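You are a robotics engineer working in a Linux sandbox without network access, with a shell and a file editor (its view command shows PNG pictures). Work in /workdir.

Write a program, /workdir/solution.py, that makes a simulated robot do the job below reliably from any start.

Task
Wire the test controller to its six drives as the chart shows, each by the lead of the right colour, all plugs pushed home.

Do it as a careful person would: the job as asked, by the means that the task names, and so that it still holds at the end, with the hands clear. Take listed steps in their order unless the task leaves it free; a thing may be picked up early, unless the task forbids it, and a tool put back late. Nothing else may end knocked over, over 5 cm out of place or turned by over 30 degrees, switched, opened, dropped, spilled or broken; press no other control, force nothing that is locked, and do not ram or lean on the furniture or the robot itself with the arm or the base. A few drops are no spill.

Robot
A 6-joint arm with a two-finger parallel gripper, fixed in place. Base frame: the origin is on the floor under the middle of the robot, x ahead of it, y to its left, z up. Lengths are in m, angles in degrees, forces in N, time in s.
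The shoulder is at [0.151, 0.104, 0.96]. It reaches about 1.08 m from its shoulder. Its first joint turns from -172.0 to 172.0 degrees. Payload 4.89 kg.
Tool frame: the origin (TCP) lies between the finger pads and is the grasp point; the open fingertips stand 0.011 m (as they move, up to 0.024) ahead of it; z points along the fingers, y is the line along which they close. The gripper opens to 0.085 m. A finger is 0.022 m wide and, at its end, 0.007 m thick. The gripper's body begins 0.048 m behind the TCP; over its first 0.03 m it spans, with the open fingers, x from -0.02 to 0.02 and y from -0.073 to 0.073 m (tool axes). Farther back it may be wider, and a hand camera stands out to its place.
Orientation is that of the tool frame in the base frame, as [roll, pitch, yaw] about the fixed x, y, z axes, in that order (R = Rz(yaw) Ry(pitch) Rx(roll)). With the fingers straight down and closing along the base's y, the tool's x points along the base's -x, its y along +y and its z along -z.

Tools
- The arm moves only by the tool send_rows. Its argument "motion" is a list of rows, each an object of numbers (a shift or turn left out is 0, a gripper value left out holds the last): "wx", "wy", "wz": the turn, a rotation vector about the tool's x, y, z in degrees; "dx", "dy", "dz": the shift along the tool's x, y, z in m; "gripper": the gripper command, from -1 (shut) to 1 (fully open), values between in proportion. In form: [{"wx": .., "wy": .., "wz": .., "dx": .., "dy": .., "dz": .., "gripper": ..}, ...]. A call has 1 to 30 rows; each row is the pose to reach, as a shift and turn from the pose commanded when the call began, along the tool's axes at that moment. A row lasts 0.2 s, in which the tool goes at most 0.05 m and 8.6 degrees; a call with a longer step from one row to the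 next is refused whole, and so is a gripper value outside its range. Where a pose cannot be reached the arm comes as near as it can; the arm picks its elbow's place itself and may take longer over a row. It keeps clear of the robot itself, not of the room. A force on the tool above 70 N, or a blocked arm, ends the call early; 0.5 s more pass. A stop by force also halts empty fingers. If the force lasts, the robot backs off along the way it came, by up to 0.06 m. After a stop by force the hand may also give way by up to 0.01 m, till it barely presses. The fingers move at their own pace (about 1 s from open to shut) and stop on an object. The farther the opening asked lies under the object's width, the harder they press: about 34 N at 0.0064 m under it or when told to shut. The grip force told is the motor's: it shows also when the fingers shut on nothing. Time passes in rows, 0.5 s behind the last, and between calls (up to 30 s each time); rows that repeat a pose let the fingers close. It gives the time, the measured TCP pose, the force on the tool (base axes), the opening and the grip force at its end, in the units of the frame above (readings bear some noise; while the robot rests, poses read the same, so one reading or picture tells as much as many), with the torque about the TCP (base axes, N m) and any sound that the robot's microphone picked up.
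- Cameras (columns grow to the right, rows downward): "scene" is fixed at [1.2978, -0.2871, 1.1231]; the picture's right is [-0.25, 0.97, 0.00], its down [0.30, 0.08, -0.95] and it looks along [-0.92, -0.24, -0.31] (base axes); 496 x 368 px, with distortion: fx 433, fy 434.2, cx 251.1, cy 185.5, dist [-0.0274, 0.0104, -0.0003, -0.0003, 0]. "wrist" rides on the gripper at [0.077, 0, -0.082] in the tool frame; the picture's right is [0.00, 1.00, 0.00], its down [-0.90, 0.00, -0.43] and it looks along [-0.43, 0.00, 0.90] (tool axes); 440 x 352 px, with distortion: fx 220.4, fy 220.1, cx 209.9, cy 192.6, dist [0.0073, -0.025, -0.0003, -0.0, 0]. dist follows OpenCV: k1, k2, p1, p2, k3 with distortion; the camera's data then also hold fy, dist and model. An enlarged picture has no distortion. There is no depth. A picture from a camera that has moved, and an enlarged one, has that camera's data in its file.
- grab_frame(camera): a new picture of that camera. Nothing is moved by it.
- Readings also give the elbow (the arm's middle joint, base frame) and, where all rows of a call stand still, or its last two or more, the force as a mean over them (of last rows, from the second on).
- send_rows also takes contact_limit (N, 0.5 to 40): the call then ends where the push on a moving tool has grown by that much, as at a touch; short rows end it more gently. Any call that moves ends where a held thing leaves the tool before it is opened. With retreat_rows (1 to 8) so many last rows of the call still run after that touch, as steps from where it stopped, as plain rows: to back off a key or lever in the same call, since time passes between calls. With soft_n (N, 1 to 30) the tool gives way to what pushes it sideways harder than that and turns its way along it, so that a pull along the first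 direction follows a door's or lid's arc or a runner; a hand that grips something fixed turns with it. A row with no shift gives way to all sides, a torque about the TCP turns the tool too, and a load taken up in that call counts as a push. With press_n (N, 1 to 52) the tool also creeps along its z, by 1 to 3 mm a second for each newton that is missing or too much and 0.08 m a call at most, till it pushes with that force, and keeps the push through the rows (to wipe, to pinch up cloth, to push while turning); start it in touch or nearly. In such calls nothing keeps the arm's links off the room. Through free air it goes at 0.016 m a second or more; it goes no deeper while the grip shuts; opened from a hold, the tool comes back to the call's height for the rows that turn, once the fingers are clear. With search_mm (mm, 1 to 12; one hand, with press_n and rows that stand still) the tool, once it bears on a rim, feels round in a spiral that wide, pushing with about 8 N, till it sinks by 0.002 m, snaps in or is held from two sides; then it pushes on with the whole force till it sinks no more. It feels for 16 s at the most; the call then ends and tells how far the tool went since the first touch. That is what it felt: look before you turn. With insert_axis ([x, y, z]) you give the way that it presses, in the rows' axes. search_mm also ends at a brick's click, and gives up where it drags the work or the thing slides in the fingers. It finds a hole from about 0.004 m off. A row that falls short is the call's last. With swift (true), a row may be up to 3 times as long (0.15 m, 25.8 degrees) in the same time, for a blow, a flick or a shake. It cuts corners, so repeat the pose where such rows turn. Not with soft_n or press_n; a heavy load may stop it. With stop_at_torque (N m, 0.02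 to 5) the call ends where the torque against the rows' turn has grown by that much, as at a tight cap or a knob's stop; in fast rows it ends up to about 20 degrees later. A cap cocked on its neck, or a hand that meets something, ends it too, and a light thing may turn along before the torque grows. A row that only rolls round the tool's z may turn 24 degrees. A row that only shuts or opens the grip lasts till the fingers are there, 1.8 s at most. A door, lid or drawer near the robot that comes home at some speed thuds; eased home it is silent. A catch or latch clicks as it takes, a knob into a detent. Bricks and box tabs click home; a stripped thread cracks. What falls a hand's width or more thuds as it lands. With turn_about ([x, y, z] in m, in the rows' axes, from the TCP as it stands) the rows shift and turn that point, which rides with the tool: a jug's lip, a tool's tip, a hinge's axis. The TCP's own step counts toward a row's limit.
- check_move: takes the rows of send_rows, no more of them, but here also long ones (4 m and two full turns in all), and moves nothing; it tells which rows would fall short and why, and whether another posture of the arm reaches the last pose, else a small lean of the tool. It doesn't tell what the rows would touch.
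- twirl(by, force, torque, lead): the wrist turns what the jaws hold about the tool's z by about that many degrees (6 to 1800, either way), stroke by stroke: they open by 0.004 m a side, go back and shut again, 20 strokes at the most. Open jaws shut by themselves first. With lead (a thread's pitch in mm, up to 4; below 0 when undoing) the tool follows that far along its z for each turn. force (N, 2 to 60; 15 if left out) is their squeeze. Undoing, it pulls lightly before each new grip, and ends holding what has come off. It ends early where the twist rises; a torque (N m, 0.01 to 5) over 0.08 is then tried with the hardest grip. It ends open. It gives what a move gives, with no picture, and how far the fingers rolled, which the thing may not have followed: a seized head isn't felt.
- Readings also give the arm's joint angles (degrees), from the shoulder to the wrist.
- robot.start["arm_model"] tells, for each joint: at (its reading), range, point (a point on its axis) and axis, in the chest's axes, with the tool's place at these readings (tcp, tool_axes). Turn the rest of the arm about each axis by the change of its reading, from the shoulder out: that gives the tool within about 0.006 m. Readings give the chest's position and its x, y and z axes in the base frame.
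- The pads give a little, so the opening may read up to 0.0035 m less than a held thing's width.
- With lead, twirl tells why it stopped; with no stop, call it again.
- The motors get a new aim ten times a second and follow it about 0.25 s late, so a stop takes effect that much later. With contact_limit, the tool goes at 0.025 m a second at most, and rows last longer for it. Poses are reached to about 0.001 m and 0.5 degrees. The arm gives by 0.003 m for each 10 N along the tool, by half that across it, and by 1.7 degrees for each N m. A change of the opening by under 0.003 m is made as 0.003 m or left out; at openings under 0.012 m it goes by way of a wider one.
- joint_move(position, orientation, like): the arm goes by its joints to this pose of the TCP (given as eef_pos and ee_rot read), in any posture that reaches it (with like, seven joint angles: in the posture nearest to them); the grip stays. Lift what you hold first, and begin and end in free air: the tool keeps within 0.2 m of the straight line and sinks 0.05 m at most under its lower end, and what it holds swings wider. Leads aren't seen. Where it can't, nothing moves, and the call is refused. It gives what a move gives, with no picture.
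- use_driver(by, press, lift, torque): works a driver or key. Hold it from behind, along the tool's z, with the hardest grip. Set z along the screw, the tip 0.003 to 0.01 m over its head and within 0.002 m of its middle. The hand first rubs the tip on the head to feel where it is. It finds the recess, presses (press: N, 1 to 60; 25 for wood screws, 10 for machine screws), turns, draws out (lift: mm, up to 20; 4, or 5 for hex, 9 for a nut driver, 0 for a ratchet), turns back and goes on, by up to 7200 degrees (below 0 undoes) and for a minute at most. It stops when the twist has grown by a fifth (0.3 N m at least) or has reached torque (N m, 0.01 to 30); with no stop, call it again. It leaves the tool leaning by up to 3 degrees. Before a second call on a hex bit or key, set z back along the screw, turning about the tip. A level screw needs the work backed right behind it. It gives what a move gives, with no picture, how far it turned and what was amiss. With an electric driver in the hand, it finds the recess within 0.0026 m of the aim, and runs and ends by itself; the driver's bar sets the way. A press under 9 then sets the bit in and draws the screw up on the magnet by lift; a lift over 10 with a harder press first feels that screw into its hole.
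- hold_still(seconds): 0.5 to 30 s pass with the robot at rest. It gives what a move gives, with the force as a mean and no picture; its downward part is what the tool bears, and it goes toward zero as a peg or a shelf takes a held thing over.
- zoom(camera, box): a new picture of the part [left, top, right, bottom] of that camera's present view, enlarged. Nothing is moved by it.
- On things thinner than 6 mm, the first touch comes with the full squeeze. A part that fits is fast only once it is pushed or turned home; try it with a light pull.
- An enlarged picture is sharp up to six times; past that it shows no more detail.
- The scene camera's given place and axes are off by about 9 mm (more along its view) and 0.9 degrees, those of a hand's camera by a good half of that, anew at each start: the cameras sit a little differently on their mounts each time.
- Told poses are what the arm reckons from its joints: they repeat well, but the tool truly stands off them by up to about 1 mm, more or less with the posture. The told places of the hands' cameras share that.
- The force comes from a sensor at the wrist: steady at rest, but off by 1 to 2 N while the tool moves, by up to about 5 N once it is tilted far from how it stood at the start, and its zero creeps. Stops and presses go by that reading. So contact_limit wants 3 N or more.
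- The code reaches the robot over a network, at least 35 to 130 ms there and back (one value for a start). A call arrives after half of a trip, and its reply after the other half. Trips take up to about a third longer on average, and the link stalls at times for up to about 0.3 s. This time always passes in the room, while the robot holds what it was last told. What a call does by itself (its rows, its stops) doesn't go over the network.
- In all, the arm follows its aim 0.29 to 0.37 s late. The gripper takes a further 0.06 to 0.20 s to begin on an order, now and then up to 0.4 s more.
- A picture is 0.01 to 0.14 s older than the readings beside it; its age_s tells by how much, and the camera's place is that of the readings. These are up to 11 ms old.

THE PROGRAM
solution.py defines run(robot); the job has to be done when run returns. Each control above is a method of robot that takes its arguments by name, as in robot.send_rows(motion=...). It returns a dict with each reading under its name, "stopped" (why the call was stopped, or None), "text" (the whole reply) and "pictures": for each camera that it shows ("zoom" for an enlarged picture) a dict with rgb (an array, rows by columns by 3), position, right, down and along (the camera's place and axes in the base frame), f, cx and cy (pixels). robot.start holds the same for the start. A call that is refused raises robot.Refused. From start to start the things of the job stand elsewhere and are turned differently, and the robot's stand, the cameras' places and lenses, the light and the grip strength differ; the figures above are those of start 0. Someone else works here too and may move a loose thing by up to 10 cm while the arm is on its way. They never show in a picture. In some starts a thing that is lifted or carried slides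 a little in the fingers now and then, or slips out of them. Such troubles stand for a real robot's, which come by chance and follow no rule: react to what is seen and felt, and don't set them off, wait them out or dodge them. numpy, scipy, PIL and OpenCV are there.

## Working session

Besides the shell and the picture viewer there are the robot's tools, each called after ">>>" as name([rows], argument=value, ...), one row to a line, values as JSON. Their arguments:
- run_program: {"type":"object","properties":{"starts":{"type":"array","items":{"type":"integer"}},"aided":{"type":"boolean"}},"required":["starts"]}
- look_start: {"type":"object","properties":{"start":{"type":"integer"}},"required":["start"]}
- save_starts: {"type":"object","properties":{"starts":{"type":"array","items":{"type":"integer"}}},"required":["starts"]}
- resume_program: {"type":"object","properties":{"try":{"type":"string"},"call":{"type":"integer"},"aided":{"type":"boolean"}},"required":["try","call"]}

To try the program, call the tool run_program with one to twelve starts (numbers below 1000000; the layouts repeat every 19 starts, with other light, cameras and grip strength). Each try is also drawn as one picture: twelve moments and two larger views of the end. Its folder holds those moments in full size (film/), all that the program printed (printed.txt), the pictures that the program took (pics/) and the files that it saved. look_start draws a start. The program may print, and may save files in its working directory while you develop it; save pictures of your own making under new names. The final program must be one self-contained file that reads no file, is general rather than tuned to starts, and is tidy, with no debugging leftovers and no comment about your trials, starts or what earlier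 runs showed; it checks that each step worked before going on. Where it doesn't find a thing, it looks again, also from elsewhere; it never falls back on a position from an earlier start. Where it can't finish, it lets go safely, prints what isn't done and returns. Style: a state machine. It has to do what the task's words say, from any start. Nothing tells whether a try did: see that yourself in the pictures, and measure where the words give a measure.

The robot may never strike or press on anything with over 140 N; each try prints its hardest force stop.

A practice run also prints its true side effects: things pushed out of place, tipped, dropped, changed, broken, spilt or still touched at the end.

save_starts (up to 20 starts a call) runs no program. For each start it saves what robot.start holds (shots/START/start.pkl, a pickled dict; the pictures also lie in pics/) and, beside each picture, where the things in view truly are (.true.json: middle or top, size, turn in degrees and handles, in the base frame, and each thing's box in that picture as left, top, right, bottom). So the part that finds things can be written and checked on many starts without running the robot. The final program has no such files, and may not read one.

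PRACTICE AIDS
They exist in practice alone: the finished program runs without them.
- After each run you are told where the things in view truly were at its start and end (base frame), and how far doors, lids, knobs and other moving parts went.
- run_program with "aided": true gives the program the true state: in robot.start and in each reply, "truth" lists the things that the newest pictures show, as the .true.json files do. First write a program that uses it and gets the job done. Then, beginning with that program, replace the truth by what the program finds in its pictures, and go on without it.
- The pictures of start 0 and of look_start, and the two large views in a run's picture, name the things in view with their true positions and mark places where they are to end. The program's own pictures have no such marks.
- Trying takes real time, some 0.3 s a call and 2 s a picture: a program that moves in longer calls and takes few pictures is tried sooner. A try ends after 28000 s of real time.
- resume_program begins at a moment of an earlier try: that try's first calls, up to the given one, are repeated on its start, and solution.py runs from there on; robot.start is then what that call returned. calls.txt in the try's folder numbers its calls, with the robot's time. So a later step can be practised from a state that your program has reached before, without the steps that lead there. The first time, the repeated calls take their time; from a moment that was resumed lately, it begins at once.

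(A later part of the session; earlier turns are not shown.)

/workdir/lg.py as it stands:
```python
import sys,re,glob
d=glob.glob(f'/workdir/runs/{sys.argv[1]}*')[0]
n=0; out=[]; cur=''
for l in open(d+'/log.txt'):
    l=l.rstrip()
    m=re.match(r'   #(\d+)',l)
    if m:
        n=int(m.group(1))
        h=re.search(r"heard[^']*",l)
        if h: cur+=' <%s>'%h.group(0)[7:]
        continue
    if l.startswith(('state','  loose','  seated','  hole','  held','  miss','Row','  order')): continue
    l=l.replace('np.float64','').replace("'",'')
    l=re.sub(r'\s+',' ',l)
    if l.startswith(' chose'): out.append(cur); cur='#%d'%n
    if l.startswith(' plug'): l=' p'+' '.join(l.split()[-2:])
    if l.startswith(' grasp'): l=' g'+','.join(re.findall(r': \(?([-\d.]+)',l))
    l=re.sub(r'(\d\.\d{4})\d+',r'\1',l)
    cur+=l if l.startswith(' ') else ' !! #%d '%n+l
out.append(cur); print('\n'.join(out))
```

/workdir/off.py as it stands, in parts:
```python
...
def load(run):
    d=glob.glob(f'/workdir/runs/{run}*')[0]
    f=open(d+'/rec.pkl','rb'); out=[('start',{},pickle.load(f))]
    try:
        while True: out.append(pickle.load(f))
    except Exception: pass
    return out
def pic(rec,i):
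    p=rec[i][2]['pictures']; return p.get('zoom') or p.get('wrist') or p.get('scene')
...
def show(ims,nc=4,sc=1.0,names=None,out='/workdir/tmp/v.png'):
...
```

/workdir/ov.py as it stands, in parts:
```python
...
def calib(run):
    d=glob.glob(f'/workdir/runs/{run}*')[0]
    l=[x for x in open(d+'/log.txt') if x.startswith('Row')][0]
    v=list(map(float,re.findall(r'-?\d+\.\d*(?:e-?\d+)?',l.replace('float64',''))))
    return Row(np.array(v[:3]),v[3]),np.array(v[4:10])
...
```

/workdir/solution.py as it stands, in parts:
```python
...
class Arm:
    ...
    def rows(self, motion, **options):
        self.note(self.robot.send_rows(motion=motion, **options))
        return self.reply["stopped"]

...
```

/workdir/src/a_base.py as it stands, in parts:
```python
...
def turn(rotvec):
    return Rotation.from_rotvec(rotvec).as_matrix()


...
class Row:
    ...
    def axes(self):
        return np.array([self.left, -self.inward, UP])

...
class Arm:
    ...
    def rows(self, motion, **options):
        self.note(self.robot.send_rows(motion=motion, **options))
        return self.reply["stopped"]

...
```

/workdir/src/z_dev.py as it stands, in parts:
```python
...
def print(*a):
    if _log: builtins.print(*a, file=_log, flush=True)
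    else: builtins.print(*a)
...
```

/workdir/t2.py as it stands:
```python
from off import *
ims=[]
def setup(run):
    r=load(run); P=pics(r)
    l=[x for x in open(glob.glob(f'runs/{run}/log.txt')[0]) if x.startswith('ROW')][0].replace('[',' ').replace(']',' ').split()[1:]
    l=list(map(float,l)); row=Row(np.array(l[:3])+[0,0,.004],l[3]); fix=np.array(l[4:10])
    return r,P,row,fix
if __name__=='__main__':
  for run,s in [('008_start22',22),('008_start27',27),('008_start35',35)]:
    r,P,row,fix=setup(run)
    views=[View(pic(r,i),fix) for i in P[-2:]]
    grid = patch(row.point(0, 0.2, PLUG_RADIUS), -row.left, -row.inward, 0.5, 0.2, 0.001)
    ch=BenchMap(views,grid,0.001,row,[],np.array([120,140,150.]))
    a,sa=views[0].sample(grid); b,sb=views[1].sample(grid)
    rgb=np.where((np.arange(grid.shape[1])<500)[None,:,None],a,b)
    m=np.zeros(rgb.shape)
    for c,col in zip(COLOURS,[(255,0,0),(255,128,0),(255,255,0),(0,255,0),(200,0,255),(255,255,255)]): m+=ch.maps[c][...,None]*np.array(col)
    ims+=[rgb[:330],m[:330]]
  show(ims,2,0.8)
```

```bash
cd /workdir; sed -i "s/if l.startswith(' grasp'): l=.*/if l.startswith(' grasp'): l=' g'+','.join(re.findall(r': \\\\(?([-\\\\d.]+)',l)).replace(',0.027,0.0,0.0,0.0','')\n    l=l.replace(' 0.008]',']').replace('depth ','d').replace('chose ','').replace('drive ','dr.')/" lg.py; for s in 0 3 7 13; do python3 lg.py 011_start$s | cut -c1-260; done
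```

```text
#13 white [-0.074 0.107] -> aside p0.8 0.99 g0.0 p0.85 0.93 aside [-0.03 0.21]
#28 yellow [0.094 0.069] -> E [0.06 0.21] p0.85 0.98 g0.0 p0.9 0.96 touch 0.0006 d0.0073 <snap> d0.0126
#50 yellow [0.005 0.206] -> dr.yellow p0.78 0.99 g0.12 p0.84 0.93 touch -0.0023 d0.0062 <snap> d0.0116
#70 red [0.152 0.164] -> dr.red [0.1 0.18] p0.86 1.0 g0.0 p0.85 0.94 d0.0053 <snap> d0.0120
#91 red [0.156 0.131] -> A p0.9 0.98 g0.0 p0.85 0.79 d0.0072 <snap> d0.0124
#110 green [-0.197 0.075] -> C [0.16 0.21] p0.78 0.98 g0.0 p0.89 0.98 d0.0078 <snap> d0.0127
#131 green [0.209 0.152] -> dr.green p0.75 1.0 g0.378,0.027,-0.008,0.0,0.026 p0.79 0.85 d0.0020 searched, d0.0074 d0.0076 <snap> d0.0123
#155 orange [-0.277 0.106] -> B [-0.21 0.2] p0.82 1.0 g0.0 p0.8 0.94 touch 0.0008 d0.0076 <snap> d0.0128
#177 orange [-0.137 0.167] -> dr.orange p0.88 1.0 g0.0 p0.87 0.9 touch 0.0008 d0.0061 <snap> d0.0131
#197 purple [0.318 0.148] -> D [-0.3 0.2] p0.8 0.98 g0.0 p0.87 0.94 d0.0071 <snap> d0.0123
#218 purple [-0.27 0.173] -> dr.purple p0.89 0.98 g0.0 p0.9 0.93 touch 0.0007 d0.0076 <snap> d0.0127
#238 white [-0.024 0.184] -> dr.white [-0.1 0.21] p0.82 0.86 g8.209,0.022,-0.008,-0.008,0.0 p0.9 0.98 touch -0.0150 !! #244 take_plug: the fingers land on something
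#249 white [-0.01 0.166] -> dr.white [-0.1 0.21] p0.83 0.85 g20.338,0.022,-0.008,-0.008,0.0 p0.84 0.9 touch -0.0144 !! #255 take_plug: the fingers land on something
#260 white [-0.024 0.184] -> dr.white [-0.1 0.21] p0.78 0.86 g7.436,0.022,-0.008,-0.008,0.0 p0.88 0.94 touch -0.0146 !! #266 take_plug: the fingers land on something
#271 white [-0.01 0.165] -> dr.white [-0.1 0.21] p0.81 0.89 g18.077,0.022,-0.008,-0.008,0.0 p0.85 0.93 touch -0.0144 !! #277 take_plug: the fingers land on something
#282 white [-0.024 0.185] -> dr.white [-0.1 0.21] p0.82 0.87 g7.354,0.022,-0.008,-0.008,0.0 p0.84 0.9 touch -0.0146 !! #288 take_plug: the fingers land on something
#293 white [-0.01 0.166] -> dr.white [-0.1 0.21] p0.82 0.92 g15.752,0.022,-0.008,-0.008,0.0 p0.8 0.92 touch -0.0141 !! #299 take_plug: the fingers land on something
#304 white [-0.026 0.184] -> dr.white [-0.1 0.21] p0.9 0.93 g5.82,0.022,-0.008,-0.008,0.0 p0.86 0.87 touch -0.0147 !! #310 take_plug: the fingers land on something !! #315 filled 10 picks 18 t 490.2

#13 white [-0.039 0.121] -> aside p0.83 0.97 g0.0 p0.89 0.93 touch 0.0008 aside [-0.07 0.2]
#29 yellow [0.029 0.083] -> E [0.09 0.22] p0.88 1.0 g0.0 p0.91 0.93 d0.0073 <snap> d0.0127
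#50 yellow [0.136 0.218] -> dr.yellow p0.91 1.0 g0.0 p0.92 0.93 d0.0078 <snap> d0.0132
#69 orange [-0.328 0.058] -> aside p0.87 1.0 g0.0 p0.89 0.95 touch 0.0008 aside [-0.33 0.21]
#85 green [-0.165 0.084] -> aside p0.87 0.99 g0.0 p0.88 0.9 touch 0.0008 aside [-0.19 0.2]
#101 white [-0.052 0.177] -> F [-0.41 0.17] p0.85 0.96 g0.0 p0.9 0.97 touch 0.0008 d0.0075 <snap> d0.0126
#123 white [-0.335 0.139] -> dr.white p0.9 0.99 g0.0 p0.9 0.96 d0.0069 <snap> d0.0130
#142 green [-0.14 0.146] -> aside p0.84 0.96 g0.0 p0.9 0.96 aside [-0.17 0.21]
#157 purple [0.329 0.175] -> dr.purple [-0.01 0.2] p0.89 1.0 g0.0 p0.91 0.93 d0.0072 <snap> d0.0131
#178 purple [-0.053 0.241] -> D p0.82 0.98 g0.0 p0.9 0.95 d0.0035 searched, d0.0087 d0.0087 d0.0087 !! #194 push_home: the plug didnt snap home
#201 purple [0.009 0.089] -> D p0.84 0.97 g0.21 p0.89 0.91 touch -0.0026 d0.0011 <snap> searched, d0.0115 d0.0116
#222 red [0.254 0.11] -> A [0.35 0.21] p0.87 1.0 g0.0 p0.9 0.97 d0.0068 <snap> d0.0122
#243 red [0.424 0.15] -> dr.red p0.92 0.99 g0.1 p0.89 0.87 d0.0073 <snap> d0.0128
#262 green [-0.131 0.191] -> C [0.3 0.2] p0.87 0.99 g0.0 p0.9 0.94 d0.0080 <snap> d0.0132
#283 green [0.207 0.168] -> dr.green p0.8 0.98 g0.0 p0.87 0.92 d0.0075 <snap> d0.0130
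#302 orange [-0.336 0.201] -> dr.orange [0.07 0.21] p0.78 1.0 g6.687,0.022,0.0,0.0,0.0 p0.92 0.98 touch -0.0126 !! #308 take_plug: the fingers land on something
#313 orange [-0.305 0.206] -> dr.orange [0.07 0.21] p0.83 1.0 g0.953,0.022,0.0,0.0,0.0 p0.89 0.96 d0.0076 <snap> d0.0126
#334 orange [0.012 0.181] -> B p0.86 0.99 g0.0 p0.89 0.93 touch 0.0008 d0.0078 <snap> d0.0130 !! #354 filled 12 picks 18 t 561.6

#13 white [-0.086 0.1] -> aside p0.86 0.96 g0.0 p0.9 0.98 aside [-0.08 0.2]
#28 yellow [0.055 0.072] -> E [0.21 0.2] p0.86 1.0 g0.0 p0.9 0.98 d0.0074 <snap> d0.0125
#49 yellow [0.104 0.199] -> dr.yellow p0.6 0.99 g7.317,0.022,0.0,0.0,0.0 p0.54 0.48 touch -0.0113 !! #55 take_plug: the fingers land on something
#60 yellow [0.101 0.199] -> dr.yellow p0.63 1.0 g5.302,0.022,0.0,0.0,0.0 p0.56 0.52 touch -0.0093 !! #66 take_plug: the fingers land on something
#71 yellow [0.101 0.196] -> dr.yellow p0.62 0.99 g4.85,0.022,0.0,0.0,0.0 p0.58 0.52 touch -0.0062 !! #77 take_plug: the fingers land on something
#82 yellow [0.099 0.199] -> dr.yellow p0.77 0.99 g0.365,0.022,0.0,0.0,0.0 p0.91 0.95 d-0.0005 searched, d0.0054 d0.0055 d0.0060 !! #98 push_home: the plug didnt snap home
#105 yellow [0.194 0.075] -> dr.yellow p0.92 1.0 g0.0 p0.93 0.96 d0.0022 <snap> searched, d0.0123 d0.0123
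#125 green [-0.207 0.118] -> C [0.25 0.22] p0.88 0.98 g0.0 p0.76 0.96 d0.0069 <snap> d0.0121
#146 green [0.266 0.171] -> dr.green p0.91 1.0 g0.0 p0.94 0.98 d0.0076 <snap> d0.0127
#165 white [-0.099 0.187] -> dr.white [-0.1 0.21] p0.86 0.98 g0.0 p0.88 0.94 d0.0067 <snap> d0.0125
#186 white [-0.086 0.066] -> F p0.84 0.98 g0.013 p0.88 0.94 d0.0077 <snap> d0.0132
#206 purple [0.319 0.07] -> dr.purple [-0.01 0.2] p0.86 0.97 g0.2 p0.91 0.95 d-4.5636e-05 <snap> searched, d0.0116 d0.0115
#228 purple [-0.18 0.028] -> D p0.85 0.99 g0.2 p0.93 0.93 d0.0019 <snap> searched, d0.0127 d0.0127
#248 orange [-0.273 0.13] -> dr.orange [0. 0.21] p0.81 1.0 g0.012 p0.84 0.87 d0.0074 <snap> d0.0125
#270 orange [-0.033 0.194] -> B p0.86 0.99 g0.0 p0.88 0.95 d0.0075 <snap> d0.0124
#289 red [0.082 0.163] -> A [0.35 0.21] p0.51 0.89 g11.688,0.022,-0.008,-0.008,0.0 p0.92 0.96 touch -0.0134 !! #295 take_plug: the fingers land on something
#300 red [0.068 0.175] -> A [0.35 0.21] p0.87 0.91 g8.53,0.022,-0.008,-0.008,0.0 p0.91 0.95 touch -0.0143 !! #306 take_plug: the fingers land on something
#311 red [0.082 0.163] -> A [0.35 0.21] p0.53 0.87 g12.498,0.022,-0.008,-0.008,0.0 p0.9 0.98 touch -0.0144 !! #317 take_plug: the fingers land on something !! #322 filled 10 picks 18 t 524.3

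#13 red [0.174 0.112] -> A [0.36 0.22] p0.88 0.99 g0.0 p0.94 0.98 d0.0071 <snap> d0.0119
#34 red [0.368 0.053] -> dr.red p0.91 0.99 g0.2 p0.93 0.94 d0.0056 <snap> d0.0107
#53 yellow [0.025 0.081] -> E [0.06 0.22] p0.86 1.0 g0.0 p0.75 0.96 d0.0080 <snap> d0.0132
#74 yellow [0.116 0.215] -> dr.yellow p0.85 0.99 g0.0 p0.74 0.98 d0.0014 <snap> searched, d0.0120 d0.0121
#94 green [-0.051 0.177] -> dr.green [0.01 0.2] p0.87 0.97 g0.0 p0.82 0.96 d0.0057 <snap> d0.0108
#115 green [0.081 0.183] -> C p0.93 0.99 g0.0 p0.79 0.81 d0.0067 <snap> d0.0120
#134 orange [-0.316 0.108] -> aside p0.88 0.99 g0.0 p0.89 0.94 touch 0.0011 aside [-0.32 0.2]
#150 white [-0.141 0.072] -> dr.white [-0.1 0.21] p0.88 0.95 g0.0 p0.84 0.98 d0.0036 <snap> searched, d0.0144 d0.0145
#172 white [-0.148 0.081] -> F p0.56 0.94 g0.0 p0.85 0.98 d0.0084 <snap> d0.0137
#191 orange [-0.308 0.196] -> B [-0.21 0.2] p0.88 1.0 g0.0 p0.69 0.97 d0.0071 <snap> d0.0126
#212 orange [-0.154 0.161] -> dr.orange p0.92 0.99 g0.0 p0.71 0.85 d0.0084 <snap> d0.0133
#231 purple [0.301 0.217] -> D [-0.29 0.21] p0.88 0.98 g0.0 p0.88 0.94 d0.0085 <snap> d0.0133
#252 purple [-0.247 0.186] -> dr.purple p0.91 0.99 g0.0 p0.93 0.95 d0.0086 <snap> d0.0134 !! #271 filled 12 picks 13 t 439.5
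```

```bash
cd /workdir && python3 ov.py 011_start0 "range(1,19)"; cp tmp/v.png tmp/v1.png; python3 ov.py 011_start7 "range(0,18)"
```

```text
(no output)
```

View /workdir/tmp/v1.png

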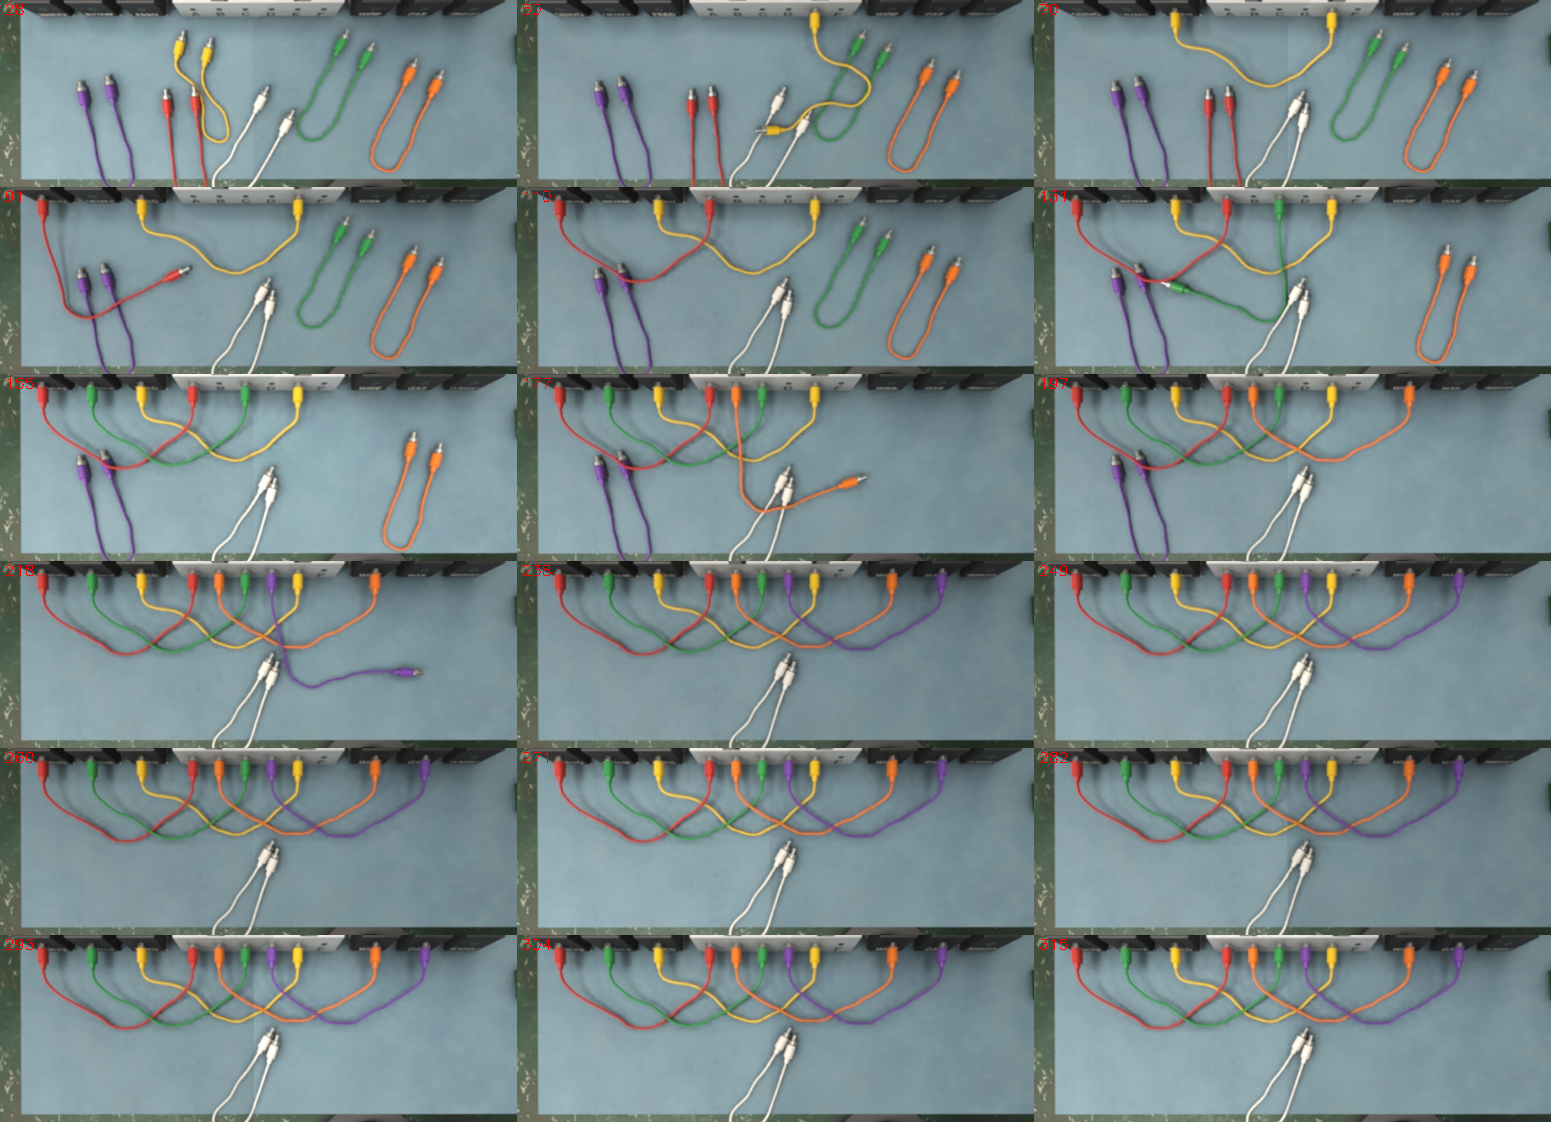

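View /workdir/tmp/v.png

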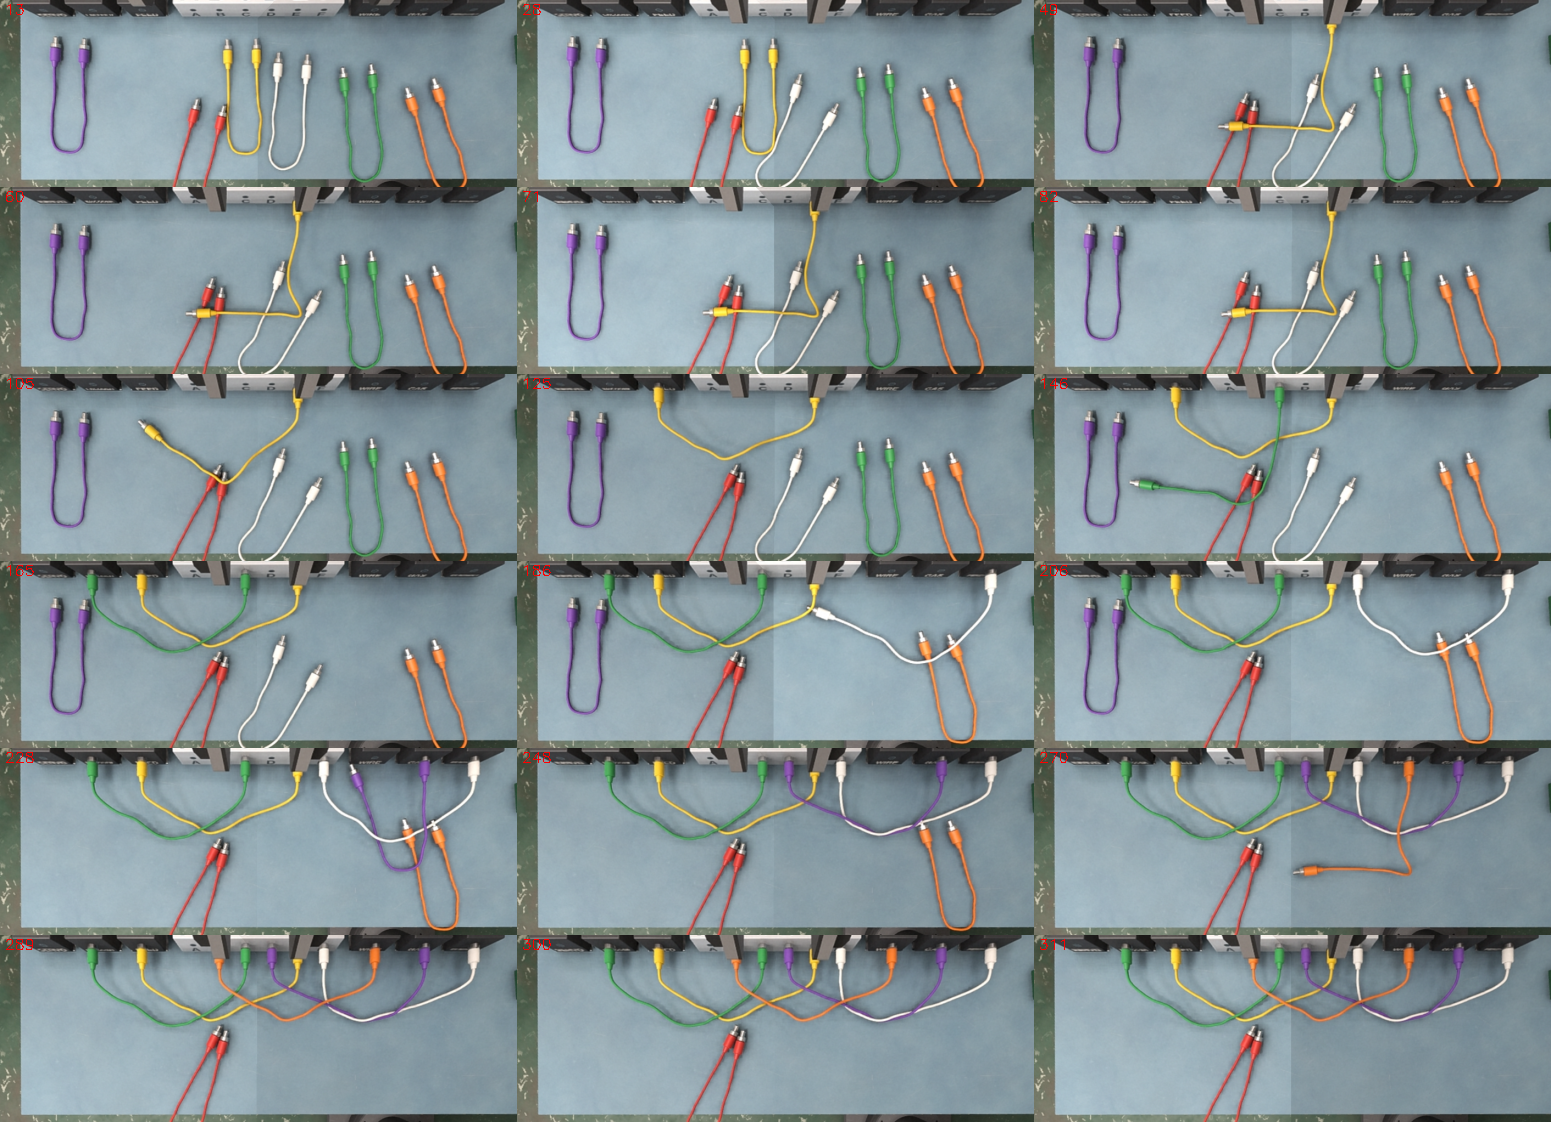

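```bash
cd /workdir && cat > seg.sh <<'E'
awk -v a="#$2 " -v b="#$3 " 'index($0,a)==4{p=1} p{print} index($0,b)==4{exit}' /workdir/runs/$1*/log.txt | grep -v "^  loose\|^  order" | sed 's/array//g; s/np.float64//g; s/the force on the tool changed by as much as was aske/LIMIT/; s/stopped in row/row/' | cut -c1-${4:-260}
E
bash seg.sh 011_start3 184 196; bash seg.sh 011_start7 88 100
```

```text
   #184 t=285.9 send n=6 {'contact_limit': 4} p=[0.3761, -0.3769, 0.7637] r=[179.9, -0.1, -136.7] F=[0.3, -0.1, 0.5] gap=0.0263  
   #185 t=287.2 send n=1  p=[0.3762, -0.3771, 0.7641] r=[180.0, -0.1, -136.7] F=[0.66, -0.32, 1.25] gap=0.0151  
   #186 zoom
  held (([-0.0002,  0.0014,  0.0164]), ([-1.    ,  0.    , -0.0017])) 0.96 was (([-0.0002,  0.    ,  0.0164]), ([-1.    , -0.    , -0.0017])) seen [0.0015 0.0014 0.0147] [-0.9986 -0.0015  0.0522]
state carry
   #187 t=292.9 send n=25  p=[0.4063, -0.5297, 0.8507] r=[180.0, -0.1, 90.3] F=[-0.4, 0.8, -0.3] gap=0.0155  
state lower
   #188 t=295.2 send n=8  p=[0.407, -0.5698, 0.7922] r=[179.9, -0.1, 89.8] F=[0.1, 0.4, 0.3] gap=0.0155  
state line_up
   #189 zoom
  held (([-0.0002,  0.0014,  0.0164]), ([-1.    ,  0.    , -0.0017])) 0.96 was (([-0.0002,  0.0014,  0.0164]), ([-1.    ,  0.    , -0.0017])) seen [0.0009 0.0014 0.0152] [-0.999   0.0042  0.0452]
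  hole [ 0.0002 -0.      0.0004]
  miss [ 0.0005 -0.0011 -0.0002] 0.1294533400530778
state push_home
   #190 t=296.7 send n=4  p=[0.4074, -0.5839, 0.7914] r=[-180.0, -0.1, 89.8] F=[0.1, 0.7, -0.3] gap=0.0155  
  miss [-0.0003 -0.003   0.0007]
   #191 t=298.3 send n=12 {'contact_limit': 8} p=[0.4074, -0.5904, 0.7927] r=[179.9, 0.1, 89.8] F=[-0.1, 0.3, 2.1] gap=0.0155 row 6: LIMIT 
  depth 0.00356137261263665
   #192 t=306.4 send n=3 {'press_n': 20, 'search_mm': 4} p=[0.4068, -0.5969, 0.7943] r=[179.3, -4.1, 90.6] F=[0.92, 9.38, 1.63] gap=0.0151 row 3: it sank and bears again, or is held from two sides;  ['the tool went since the first touch: [-0.0005, -0.0046, 0.0
  searched, depth 0.008758744658241994
   #193 t=307.9 send n=7 {'contact_limit': 18} p=[0.4069, -0.597, 0.7945] r=[179.4, -4.5, 90.5] F=[0.1, 1.6, -0.5] gap=0.0151 row 5: LIMIT 
  depth 0.008731568673639752
   #194 t=309.8 send n=7 {'contact_limit': 30} p=[0.407, -0.5972, 0.7945] r=[179.5, -4.9, 90.5] F=[0.4, 4.4, 2.0] gap=0.0155 row 7: LIMIT 
  depth 0.00879937188772803
push_home: the plug didn't snap home
state recover
   #195 t=312.0 send n=8  p=[0.4071, -0.5377, 0.793] r=[179.3, -4.1, 90.5] F=[-0.2, -0.4, -0.6] gap=0.0151  
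   #196 t=314.1 send n=7 {'contact_limit': 4} p=[0.4067, -0.5384, 0.7685] r=[179.4, -4.1, 90.6] F=[-0.9, -0.9, 2.2] gap=0.0151  
   #88 t=140.3 send n=6 {'contact_limit': 4} p=[0.3191, 0.6254, 0.7701] r=[-179.9, 0.1, -82.7] F=[-0.2, 0.4, 1.3] gap=0.022  
   #89 t=141.6 send n=1  p=[0.3191, 0.6254, 0.7703] r=[-179.9, 0.1, -82.7] F=[0.15, 0.28, 1.26] gap=0.0156  
   #90 zoom
  held (([-0.0001,  0.0009,  0.0155]), ([-0.9999,  0.    , -0.0142])) 0.96 was (([-0.0001, -0.    ,  0.0155]), ([-0.9999, -0.    , -0.0142])) seen [0.0008 0.0009 0.0154] [-0.9982 -0.0023  0.0598]
state carry
   #91 t=146.3 send n=19  p=[0.4314, 0.729, 0.8484] r=[-179.9, -0.9, 179.9] F=[-0.2, 0.1, -0.2] gap=0.016  
state lower
   #92 t=148.6 send n=8  p=[0.4706, 0.7297, 0.7901] r=[-179.9, -0.9, 179.9] F=[-0.1, 0.1, 0.1] gap=0.016  
state line_up
   #93 zoom
  held (([-0.0001,  0.0009,  0.0155]), ([-0.9999,  0.    , -0.0142])) 0.91 was (([-0.0001,  0.0009,  0.0155]), ([-0.9999,  0.    , -0.0142])) seen [0.     0.0009 0.0163] [-0.999   0.0027  0.044 ]
  hole [0.0005 0.     0.0002]
  miss [0.0006 0.0004 0.0012] 0.1177867476921908
state push_home
   #94 t=150.0 send n=3  p=[0.4829, 0.7304, 0.7917] r=[-179.9, -0.9, 179.9] F=[-0.8, 0.1, 0.0] gap=0.016  
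  miss [-0.0001 -0.0043 -0.0006]
   #95 t=151.8 send n=13 {'contact_limit': 8} p=[0.4867, 0.7301, 0.7914] r=[-179.9, -1.2, -180.0] F=[-1.3, 1.0, 0.4] gap=0.0156 row 6: LIMIT 
  depth -0.000547116491565564
   #96 t=157.8 send n=3 {'press_n': 20, 'search_mm': 4} p=[0.493, 0.7305, 0.7959] r=[-179.9, -2.3, 179.3] F=[-8.29, -0.33, 0.92] gap=0.0156 row 3: it sank and bears again, or is held from two sides;  ['the tool went since the first touch: [0.0063, 0.0004, 0.00
  searched, depth 0.0054542153389862316
   #97 t=159.6 send n=7 {'contact_limit': 18} p=[0.4932, 0.7305, 0.796] r=[-179.9, -2.6, 179.3] F=[-3.5, 0.3, 1.5] gap=0.0156 row 6: LIMIT 
  depth 0.00556833616653833
   #98 t=161.9 send n=8 {'contact_limit': 30} p=[0.4939, 0.7306, 0.7959] r=[-179.8, -3.4, 179.4] F=[-4.3, 1.9, 0.2] gap=0.0156 row 8: LIMIT 
  depth 0.006033691423273596
push_home: the plug didn't snap home
state recover
   #99 t=164.1 send n=7  p=[0.4343, 0.7299, 0.7948] r=[-179.9, -2.1, 179.4] F=[0.4, -0.2, -0.3] gap=0.0156  
   #100 t=166.2 send n=7 {'contact_limit': 4} p=[0.4344, 0.7299, 0.7674] r=[-179.9, -2.1, 179.4] F=[-0.1, 0.1, 0.3] gap=0.0156  
```

```bash
cd /workdir && cat > t9.py <<'E'
from ov import *
for run in ['011_start3','011_start7']:
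    r=load(run); row,fix=calib(run)
    def pose(x): return np.array(x['eef_pos']),Rotation.from_euler('xyz',x['ee_rot'],degrees=True).as_matrix()
    P,A=pose(r[0][2]); out=[]
    for n,(name,kw,x) in enumerate(r):
        if name!='send_rows': continue
        m=kw['motion'][-1]; g=lambda k:m.get(k,0)
        P=P+A@[g('dx'),g('dy'),g('dz')]; A=A@turn(np.radians([g('wx'),g('wy'),g('wz')]))
        p,a=pose(x)
        if x['stopped']: P,A=p,a; out.append('#%d stop\n'%n); continue
        if n<130: out.append('#%d%s %s %s'%(n,'c' if 'contact_limit' in kw else '',np.round(1000*row.axes@(p-P),1),np.round(Rotation.from_matrix(A.T@a).as_rotvec(degrees=True),1)))
    print(' '.join(out[:62]).replace('  ',' '))
print(r[27][2]['text']); print([x[2]['text'] for x in r if x[0]=='send_rows' and x[2]['stopped']][0])
E
python3 t9.py
```

```text
#1 [-0.3 -0.1 -0.5] [ 0.1 -0.2 -0.2] #3 [ 0.2 -0.2 -0.1] [-0. -0.2 -0.1] #5 [ 0.1 -0.1 0.2] [0.1 0.2 0.1] #7 [ 0.2 -0.2 0.2] [ 0.1 -0. -0.1] #9 [ 0.2 -0.4 0.6] [-0.1 -0.1 0. ] #11 [ 0.1 -0.2 0.1] [ 0.2 -0.1 0.1] #14 [-0.2 -0.4 0.1] [ 0.1 -0.1 0.1] #16 [ 0.3 0.5 -0.1] [ 0.1 -0.  0. ] #18 [ 0.2 -0.3 0.3] [-0.1 0.1 0.1] #19 stop
 #20 [-0.4 -0.1 -0.2] [-0.1 -0.  0. ] #21 [-0.3 -0.1 -0.2] [-0.1 -0.  0. ] #23 [ 0.  0.2 -0.2] [ 0.4 -0. -0. ] #24 stop
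 #25 [0. 0. 0.] [0. 0. 0.] #26 [-0.6 0.1 -0.4] [0. 0. 0.] #27 [-0.9 0.8 0.5] [-0.2 -0.3 0.1] #30 [-0.5 -0.2 0.7] [-0.1 -0. -0. ] #32 [0.4 0.2 0.4] [-0. -0.2 -0. ] #34 [ 0.7 -0.2 0.5] [-0.3 -0.  0. ] #35c [ 0.3 -0.3 0.6] [-0.1 -0.1 -0. ] #36 [ 0.5 -0.3 1. ] [-0.1 -0.1 0.1] #38 [-1.4 0.6 0.2] [-0. -0.2 -0.1] #39 [-1.  0.9 0.9] [-0.  0. -0.2] #40 [-0.4 0.3 -0.1] [-0.1 -0.3 0.2] #41 [0.3 0.3 0.2] [-0.4 -0.2 0.1] #43 [-0.5 -0.3 0.1] [-0.2 -0.2 -0. ] #44 stop
 #45 stop
 #46 [-0.1 -0.  0. ] [0. 0. 0.] #47 [-0.6 -0.1 -0.1] [ 0. -0. 0.] #48 [-1.  0.7 -0. ] [-0.3 -0.3 -0. ] #51 [ 0.3 -1. -0.2] [ 0.2 -0.  0.2] #53 [ 0.2 -1.1 -0.9] [ 0.2 -0.1 0.2] #55 [ 0.7 -0.7 -0.6] [ 0.2 -0.3 0.2] #56c [ 0.5 -0.6 -0. ] [ 0.2 -0.4 0.2] #57 [ 0.5 -0.6 -0. ] [ 0.2 -0.4 0.2] #59 [-0.5 -0.8 -0.2] [-0.2 -0.3 0. ] #60 [-0.4 -1.5 0.2] [-0. -0.3 -0.1] #62 [-0.1 -1.5 0.1] [-0.  0.2 0.3] #63 stop
 #64 stop
 #65 [ 0. -0.2 0.2] [0. 0. 0.] #66 [ 0.5 -0.3 0.5] [ 0. -0. 0.] #67 [-0.1 -0.3 -0.1] [ 0.1 -0.1 -0.2] #70 [ 0. -2. -0.2] [ 0.1 0.1 -0.3] #72 [ 0.1 -1.9 -0.2] [-0.1 -0. -0.3] #74 [ 0.6 -2.1 0.2] [-0.2 -0.1 -0.2] #75 stop
 #76 [0.1 0.2 0.1] [0.3 0. 0.1] #77 [0.1 0.3 0. ] [0.4 0.1 0.1] #79 [0. 0.5 0.9] [0. 0. 0.3] #80 stop
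 #81 [0. 0. 0.1] [-0.  0.1 0. ] #82 [ 0.6 -0. -0.3] [-0. 0. 0.] #83 [ 0.9 1.6 -0.9] [ 0.1 -0.1 -0.2] #86 [ 0.9 0.9 -0.9] [ 0.  0.3 -0.2] #88 [-0.  1.2 -0.7] [-0.2 0.2 -0.2] #90 [ 0.5 0.8 -0.3] [ 0.3 0.2 -0.2] #91 stop
 #92 [ 0.2 -0.1 0.1] [-0.2 -0.1 0. ] #93 [ 0.2 -0.2 0.2] [0.1 0.3 0. ]
#1 [0.2 0.3 0.1] [-0.2 -0.1 0.1] #3 [-0.1 0.3 0. ] [-0.1 -0.1 -0. ] #5 [-0.2 0.1 0.3] [-0.2 0.3 -0.2] #7 [-0.1 0.4 -0.5] [-0.2 0.  0.1] #9 [ 0.1 0.6 -0. ] [-0.3 0.  0.1] #11 [-0.1 0.6 -0.3] [ 0. -0.2 -0.1] #14 [-0.1 0.5 0.1] [-0. -0.1 -0.1] #16 [-0.1 0.9 0.4] [-0.1 0. -0. ] #18 [ 0.1 -0. -0.1] [-0.4 0.1 0. ] #19c [-0. -0.3 0.1] [ 0.1 -0.1 0.2] #20 [ 0.2 -0.4 0.6] [ 0. -0.1 0.2] #22 [-0.3 0.4 -0.2] [ 0.2 0. -0.2] #23 stop
 #24 [ 0.  0. -0.1] [0. 0. 0.] #25 [-0.3 0.1 0.2] [ 0. -0. 0.] #26 [-2.2 -0.1 0.3] [-0.2 -0.2 0.1] #29 [-0.3 -0.1 0. ] [-0.2 -0.2 -0.1] #31 [-0.9 -0.2 0.5] [-0. -0.1 0.3] #33 [-0.3 -0.7 0.6] [-0. -0. 0.] #34c [-0.4 -0.7 1.1] [-0.3 -0.  0.2] #35 [-1. -0.6 1.5] [-0.1 -0.  0.2] #37 [-1.8 0.1 0.2] [-0.3 0.  0. ] #38 [-2.2 -0.3 0.6] [-0.2 0.  0. ] #39 [-1. -0.2 -0.3] [-0.3 0.1 -0.1] #40 [-0.1 -0.1 -0.1] [-0.3 0.  0.1] #42 [-0.2 -0. -0.7] [-0.1 -0.1 0.4] #43 stop
 #44 stop
 #45 [-0.5 -0.7 -0.1] [ 0.2 -0.5 -0. ] #46 [-0.5 0.2 -0.1] [ 0.2 -0.5 -0. ] #47 [-0.3 2.9 -0.7] [ 0. -0.5 -0.1] #50 [-0.6 -0.2 -2.1] [0.3 0.2 0. ] #52 [-0.8 -0.6 -1.9] [0.3 0.1 0. ] #54 [-1. -1. -1.7] [0.3 0.1 0. ] #55 stop
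 #56 [-0.1 -0.2 0.1] [0. 0. 0.] #57 [-0.1 -0.1 -0. ] [ 0. -0. -0.] #58 [-0.1 1.5 -0.2] [0.1 0. 0.1] #61 [ 0.2 0.3 -0.1] [0. 0.3 0. ] #63 [ 0.1 0.3 -0.2] [0.3 0. 0. ] #65 [ 0.2 -0.3 -0.1] [ 0.5 -0.  0.2] #66 stop
 #67 [-0.2 -0.3 0.2] [-0.1 0.4 0.1] #68 [-0.5 -0.9 -0.3] [-0.2 0.4 0. ] #69 [-0.2 -3.2 -0.2] [0.1 0.4 0. ] #72 [-0.4 -0.7 -1.2] [-0.4 0.4 -0.1] #74 [-0.5 -1.2 -0.5] [-0.1 0. -0. ] #76 [-0.1 -1. -0.5] [-0.  0.2 0.1] #77 stop
 #78 [-0.2 -0.5 0.6] [-0.3 -0.2 -0.3] #79 [-0.5 -0.9 0.9] [-0.3 -0.2 -0.3] #80 [-2. -2.6 -0.4] [-0.3 0.3 -0.4] #83 [-0.6 -0.3 0.9] [-0. -0.3 -0.3] #85 [-0.8 -0.5 0.6] [-0.4 -0.1 -0.4] #87 [-0.5 -1.  0.8] [-0.1 -0.2 -0.5] #88c [-0.6 -0.6 1.1] [-0. -0.3 -0.5] #89 [-0.6 -0.6 1.3] [-0. -0.3 -0.5] #91 [-0.3 0.1 0.8] [-0.3 -0.1 -0.5] #92 [ 0.2 -0.5 -0. ] [-0.2 -0. -0.4] #94 [ 0.5 -0.2 0.5] [-0.  0.1 -0.3] #95 stop
 #96 stop

1.72 times; it has an f, cx and cy of its own
t: 34.0
eef_pos: [0.3181, 0.4489, 0.7644]
ee_rot: [-179.8, 0.1, -179.7]
ft_force: [0.7, 0.4, 1.2]
ft_torque: [-0.06, 0.04, 0.01]
finger_gap: 0.0156
grip_force: 35.8
joint angles: [45.2, 27.0, 0.0, 121.0, 148.0, 90.2, 44.9]
elbow: [0.1911, 0.1419, 1.339]
joints allow a turn about the tool's z of: [130.0, -220.0]
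chest position: [0.0, 0.0001, 0.9599]
chest axes: [[1.0, 0.0, 0.0], [0.0, 1.0, 0.0], [0.0, 0.0, 1.0]]
stopped in row 4: the force on the tool changed by as much as was asked; the commanded pose now lies on the row's line, as far along as the tool got
```

```bash
cd /workdir && cat > exp1.py <<'E'
import numpy as np
from scipy.spatial.transform import Rotation as R
def run(robot):
    r=robot.hold_still(seconds=2); p0=np.array(r['eef_pos']); c=np.zeros(3)
    def go(d,n,rep=1,**kw):
        nonlocal c
        d=np.array(d)/1000; rows=[dict(dx=float(-d[0]*k/n),dy=float(d[1]*k/n),dz=float(-d[2]*k/n)) for k in range(1,n+1)]
        r=robot.send_rows(motion=rows+rows[-1:]*rep,**kw); c+=R.from_euler('xyz',r['ee_rot'],degrees=True).apply(d*[-1,1,-1])
        o=[r]+[robot.hold_still(seconds=0.5) for _ in range(2)]
        print(d*1000,n,kw,*[np.round((np.array(x['eef_pos'])-p0-c)*1000,1) for x in o],o[-1]['ee_rot'])
    for k in range(2):
        go([-30,0,50],4); go([30,0,0],2); go([0,0,-50],4); go([-14,0,0],2); go([14,0,0],2)
        go([5,0,0],3,0,contact_limit=8); go([5,0,0],3,0,contact_limit=8); go([-10,0,0],2)
    go([0,0,1],1); go([0,0,1],1); go([0,0,-1],1); go([0,0,-1],1); go([0,1,0],1); go([0,-1,0],1)
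E
cp exp1.py solution.py
```

```text
(no output)
```

>>> resume_program(try="011_start3", call=41)

```text
start 3: the program ran to its end; ended at 139 s after 67 calls; force stops 0; side effects: rig yellow lead b is still touched; picture: runs/012_start3/film.png
truly, at the start (base frame, m): red lead middle [0.625, -0.354, 0.744]; red plug middle [0.615, -0.467, 0.748], turned 165.0 degrees; red plug middle [0.576, -0.455, 0.748], turned 168.0 degrees; green lead middle [0.193, -0.455, 0.743]; green plug middle [0.266, -0.538, 0.748], turned -153.0 degrees; green plug middle [0.223, -0.567, 0.748], turned -155.0 degrees; yellow lead middle [0.445, -0.43, 0.743]; yellow plug middle [0.51, -0.526, 0.748], turned -156.0 degrees; yellow plug middle [0.461, -0.54, 0.748], turned -159.0 degrees; orange lead middle [0.108, -0.462, 0.748]; orange plug middle [0.146, -0.567, 0.748], turned 25.0 degrees; orange plug middle [0.101, -0.565, 0.748], turned -11.0 degrees; purple lead middle [0.7, -0.352, 0.744]; purple plug middle [0.76, -0.448, 0.748], turned -160.0 degrees; purple plug middle [0.71, -0.466, 0.748], turned -163.0 degrees; white lead middle [0.358, -0.401, 0.743]
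truly, at the end (base frame, m): red lead middle [0.629, -0.356, 0.744]; red plug middle [0.615, -0.467, 0.748], turned 165.0 degrees; red plug middle [0.596, -0.461, 0.748], turned 174.0 degrees; green lead middle [0.193, -0.455, 0.743]; green plug middle [0.266, -0.538, 0.748], turned -153.0 degrees; green plug middle [0.223, -0.567, 0.748], turned -155.0 degrees; yellow lead middle [0.413, -0.431, 0.752]; yellow plug middle [0.571, -0.414, 0.748], turned -92.0 degrees; yellow plug middle [0.363, -0.575, 0.776], turned -180.0 degrees; orange lead middle [0.108, -0.462, 0.748]; purple lead middle [0.7, -0.352, 0.744]; purple plug middle [0.76, -0.448, 0.748], turned -160.0 degrees; purple plug middle [0.71, -0.466, 0.748], turned -163.0 degrees; white lead middle [0.309, -0.36, 0.743]; white plug middle [0.377, -0.441, 0.748], turned -157.0 degrees; white plug middle [0.345, -0.473, 0.748], turned -154.0 degrees
[-30.   0.  50.] 4 {} [-0.2 -0.1 -0.8] [-0.2 -0.1 -0.9] [-0.3 -0.1 -0.9] [-180.0, -0.2, 90.0]
[30.  0.  0.] 2 {} [-0.1 -0.  -0.7] [-0.   0.1 -0.6] [-0.   0.1 -0.7] [-180.0, -0.2, 90.0]
[  0.   0. -50.] 4 {} [ 0.2 -0.2 -0.2] [ 0.2 -0.2 -0.1] [ 0.2 -0.2 -0.1] [-180.0, -0.2, 90.0]
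[-14.   0.   0.] 2 {} [-0.1 -0.2  0.1] [-0.1 -0.3  0.1] [-0.1 -0.3  0.1] [-180.0, -0.2, 90.0]
[14.  0.  0.] 2 {} [ 0.2 -0.2 -0.3] [ 0.3 -0.1 -0.2] [ 0.3 -0.1 -0.3] [-180.0, -0.2, 90.0]
[5. 0. 0.] 3 {'contact_limit': 8} [-0.1  0.2 -0.1] [0.  0.3 0. ] [0.  0.3 0. ] [-180.0, -0.2, 90.0]
[5. 0. 0.] 3 {'contact_limit': 8} [ 0.1  0.1 -0.2] [ 0.1  0.2 -0.3] [ 0.1  0.2 -0.3] [-180.0, -0.2, 90.0]
[-10.   0.   0.] 2 {} [ 0.1  0.2 -0.7] [ 0.   0.2 -0.7] [ 0.1  0.2 -0.7] [-180.0, -0.2, 90.0]
[-30.   0.  50.] 4 {} [ 0.3 -0.  -0.5] [ 0.2 -0.1 -0.6] [ 0.2 -0.1 -0.6] [-180.0, -0.2, 90.0]
[30.  0.  0.] 2 {} [-0.   0.5  0.2] [0.1 0.5 0.2] [0.1 0.5 0.2] [-180.0, -0.2, 90.0]
[  0.   0. -50.] 4 {} [-0.3  0.3 -0.4] [-0.3  0.3 -0.2] [-0.3  0.3 -0.3] [-180.0, -0.2, 90.0]
[-14.   0.   0.] 2 {} [-0.   0.1 -0.1] [-0.1  0.  -0.2] [-0.1  0.  -0.2] [-180.0, -0.2, 90.0]
[14.  0.  0.] 2 {} [ 0.3 -0.2 -0.7] [ 0.3 -0.2 -0.6] [ 0.3 -0.2 -0.7] [-180.0, -0.2, 90.0]
[5. 0. 0.] 3 {'contact_limit': 8} [-0.5  0.2 -0.8] [-0.4  0.3 -0.7] [-0.4  0.3 -0.7] [-180.0, -0.2, 90.0]
[5. 0. 0.] 3 {'contact_limit': 8} [ 0.1 -0.6 -0.1] [ 0.1 -0.5 -0.1] [ 0.1 -0.5 -0.1] [-180.0, -0.2, 90.0]
[-10.   0.   0.] 2 {} [ 0.1 -0.3  0.3] [ 0.1 -0.4  0.2] [ 0.1 -0.4  0.2] [-180.0, -0.2, 90.0]
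[0. 0. 1.] 1 {} [ 0.1 -0.4 -0.8] [ 0.1 -0.4 -0.8] [ 0.1 -0.4 -0.8] [-180.0, -0.2, 90.0]
[0. 0. 1.] 1 {} [ 0.3 -0.3  0.2] [ 0.3 -0.2  0. ] [ 0.3 -0.3  0.1] [-180.0, -0.2, 90.0]
[ 0.  0. -1.] 1 {} [ 0.1 -0.1  0. ] [ 0.1 -0.1  0.1] [ 0.1 -0.2  0.1] [-180.0, -0.2, 90.0]
[ 0.  0. -1.] 1 {} [ 0.2 -0.3 -0.3] [ 0.2 -0.3 -0.2] [ 0.2 -0.3 -0.2] [-180.0, -0.2, 90.0]
[0. 1. 0.] 1 {} [-0.8 -0.3 -0.2] [-0.8 -0.3 -0.2] [-0.8 -0.3 -0.2] [-180.0, -0.2, 90.0]
[ 0. -1.  0.] 1 {} [ 0.2 -0.3 -0.2] [ 0.2 -0.3 -0.2] [ 0.2 -0.3 -0.2] [-180.0, -0.2, 90.0]
```

```bash
cd /workdir && cat > t10.py <<'E'
from t2 import *
ims=[]
for run in ['008_start22','008_start26','008_start27','008_start35']:
    r,P,row,fix=setup(run)
    ims+=[pic(r,P[-3])['rgb'][::-1,::-1]]
for run in ['008_start22','008_start35']:
    r,P,row,fix=setup(run)
    ims+=[pic(r,i)['rgb'][::-1,::-1] for i in P[5:9]]
show(ims,4,0.9)
E
python3 t10.py; grep -n "face_row\|look(" src/t_collect.py
```

```text
15:        g = controller_guesses(arm.look(), arm.pivots[0])
20:    v = arm.look()
26:        v = arm.look()
35:            v = arm.look(row.point(side * 0.285, 0, 0.04), 1.6)
39:    arm.look(row.point(0, -0.22, 0.12), 1.7)
41:    arm.look(row.point(0.21, 0.16, 0), 1.8)
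42:    arm.look(row.point(-0.21, 0.16, 0), 1.8)
```

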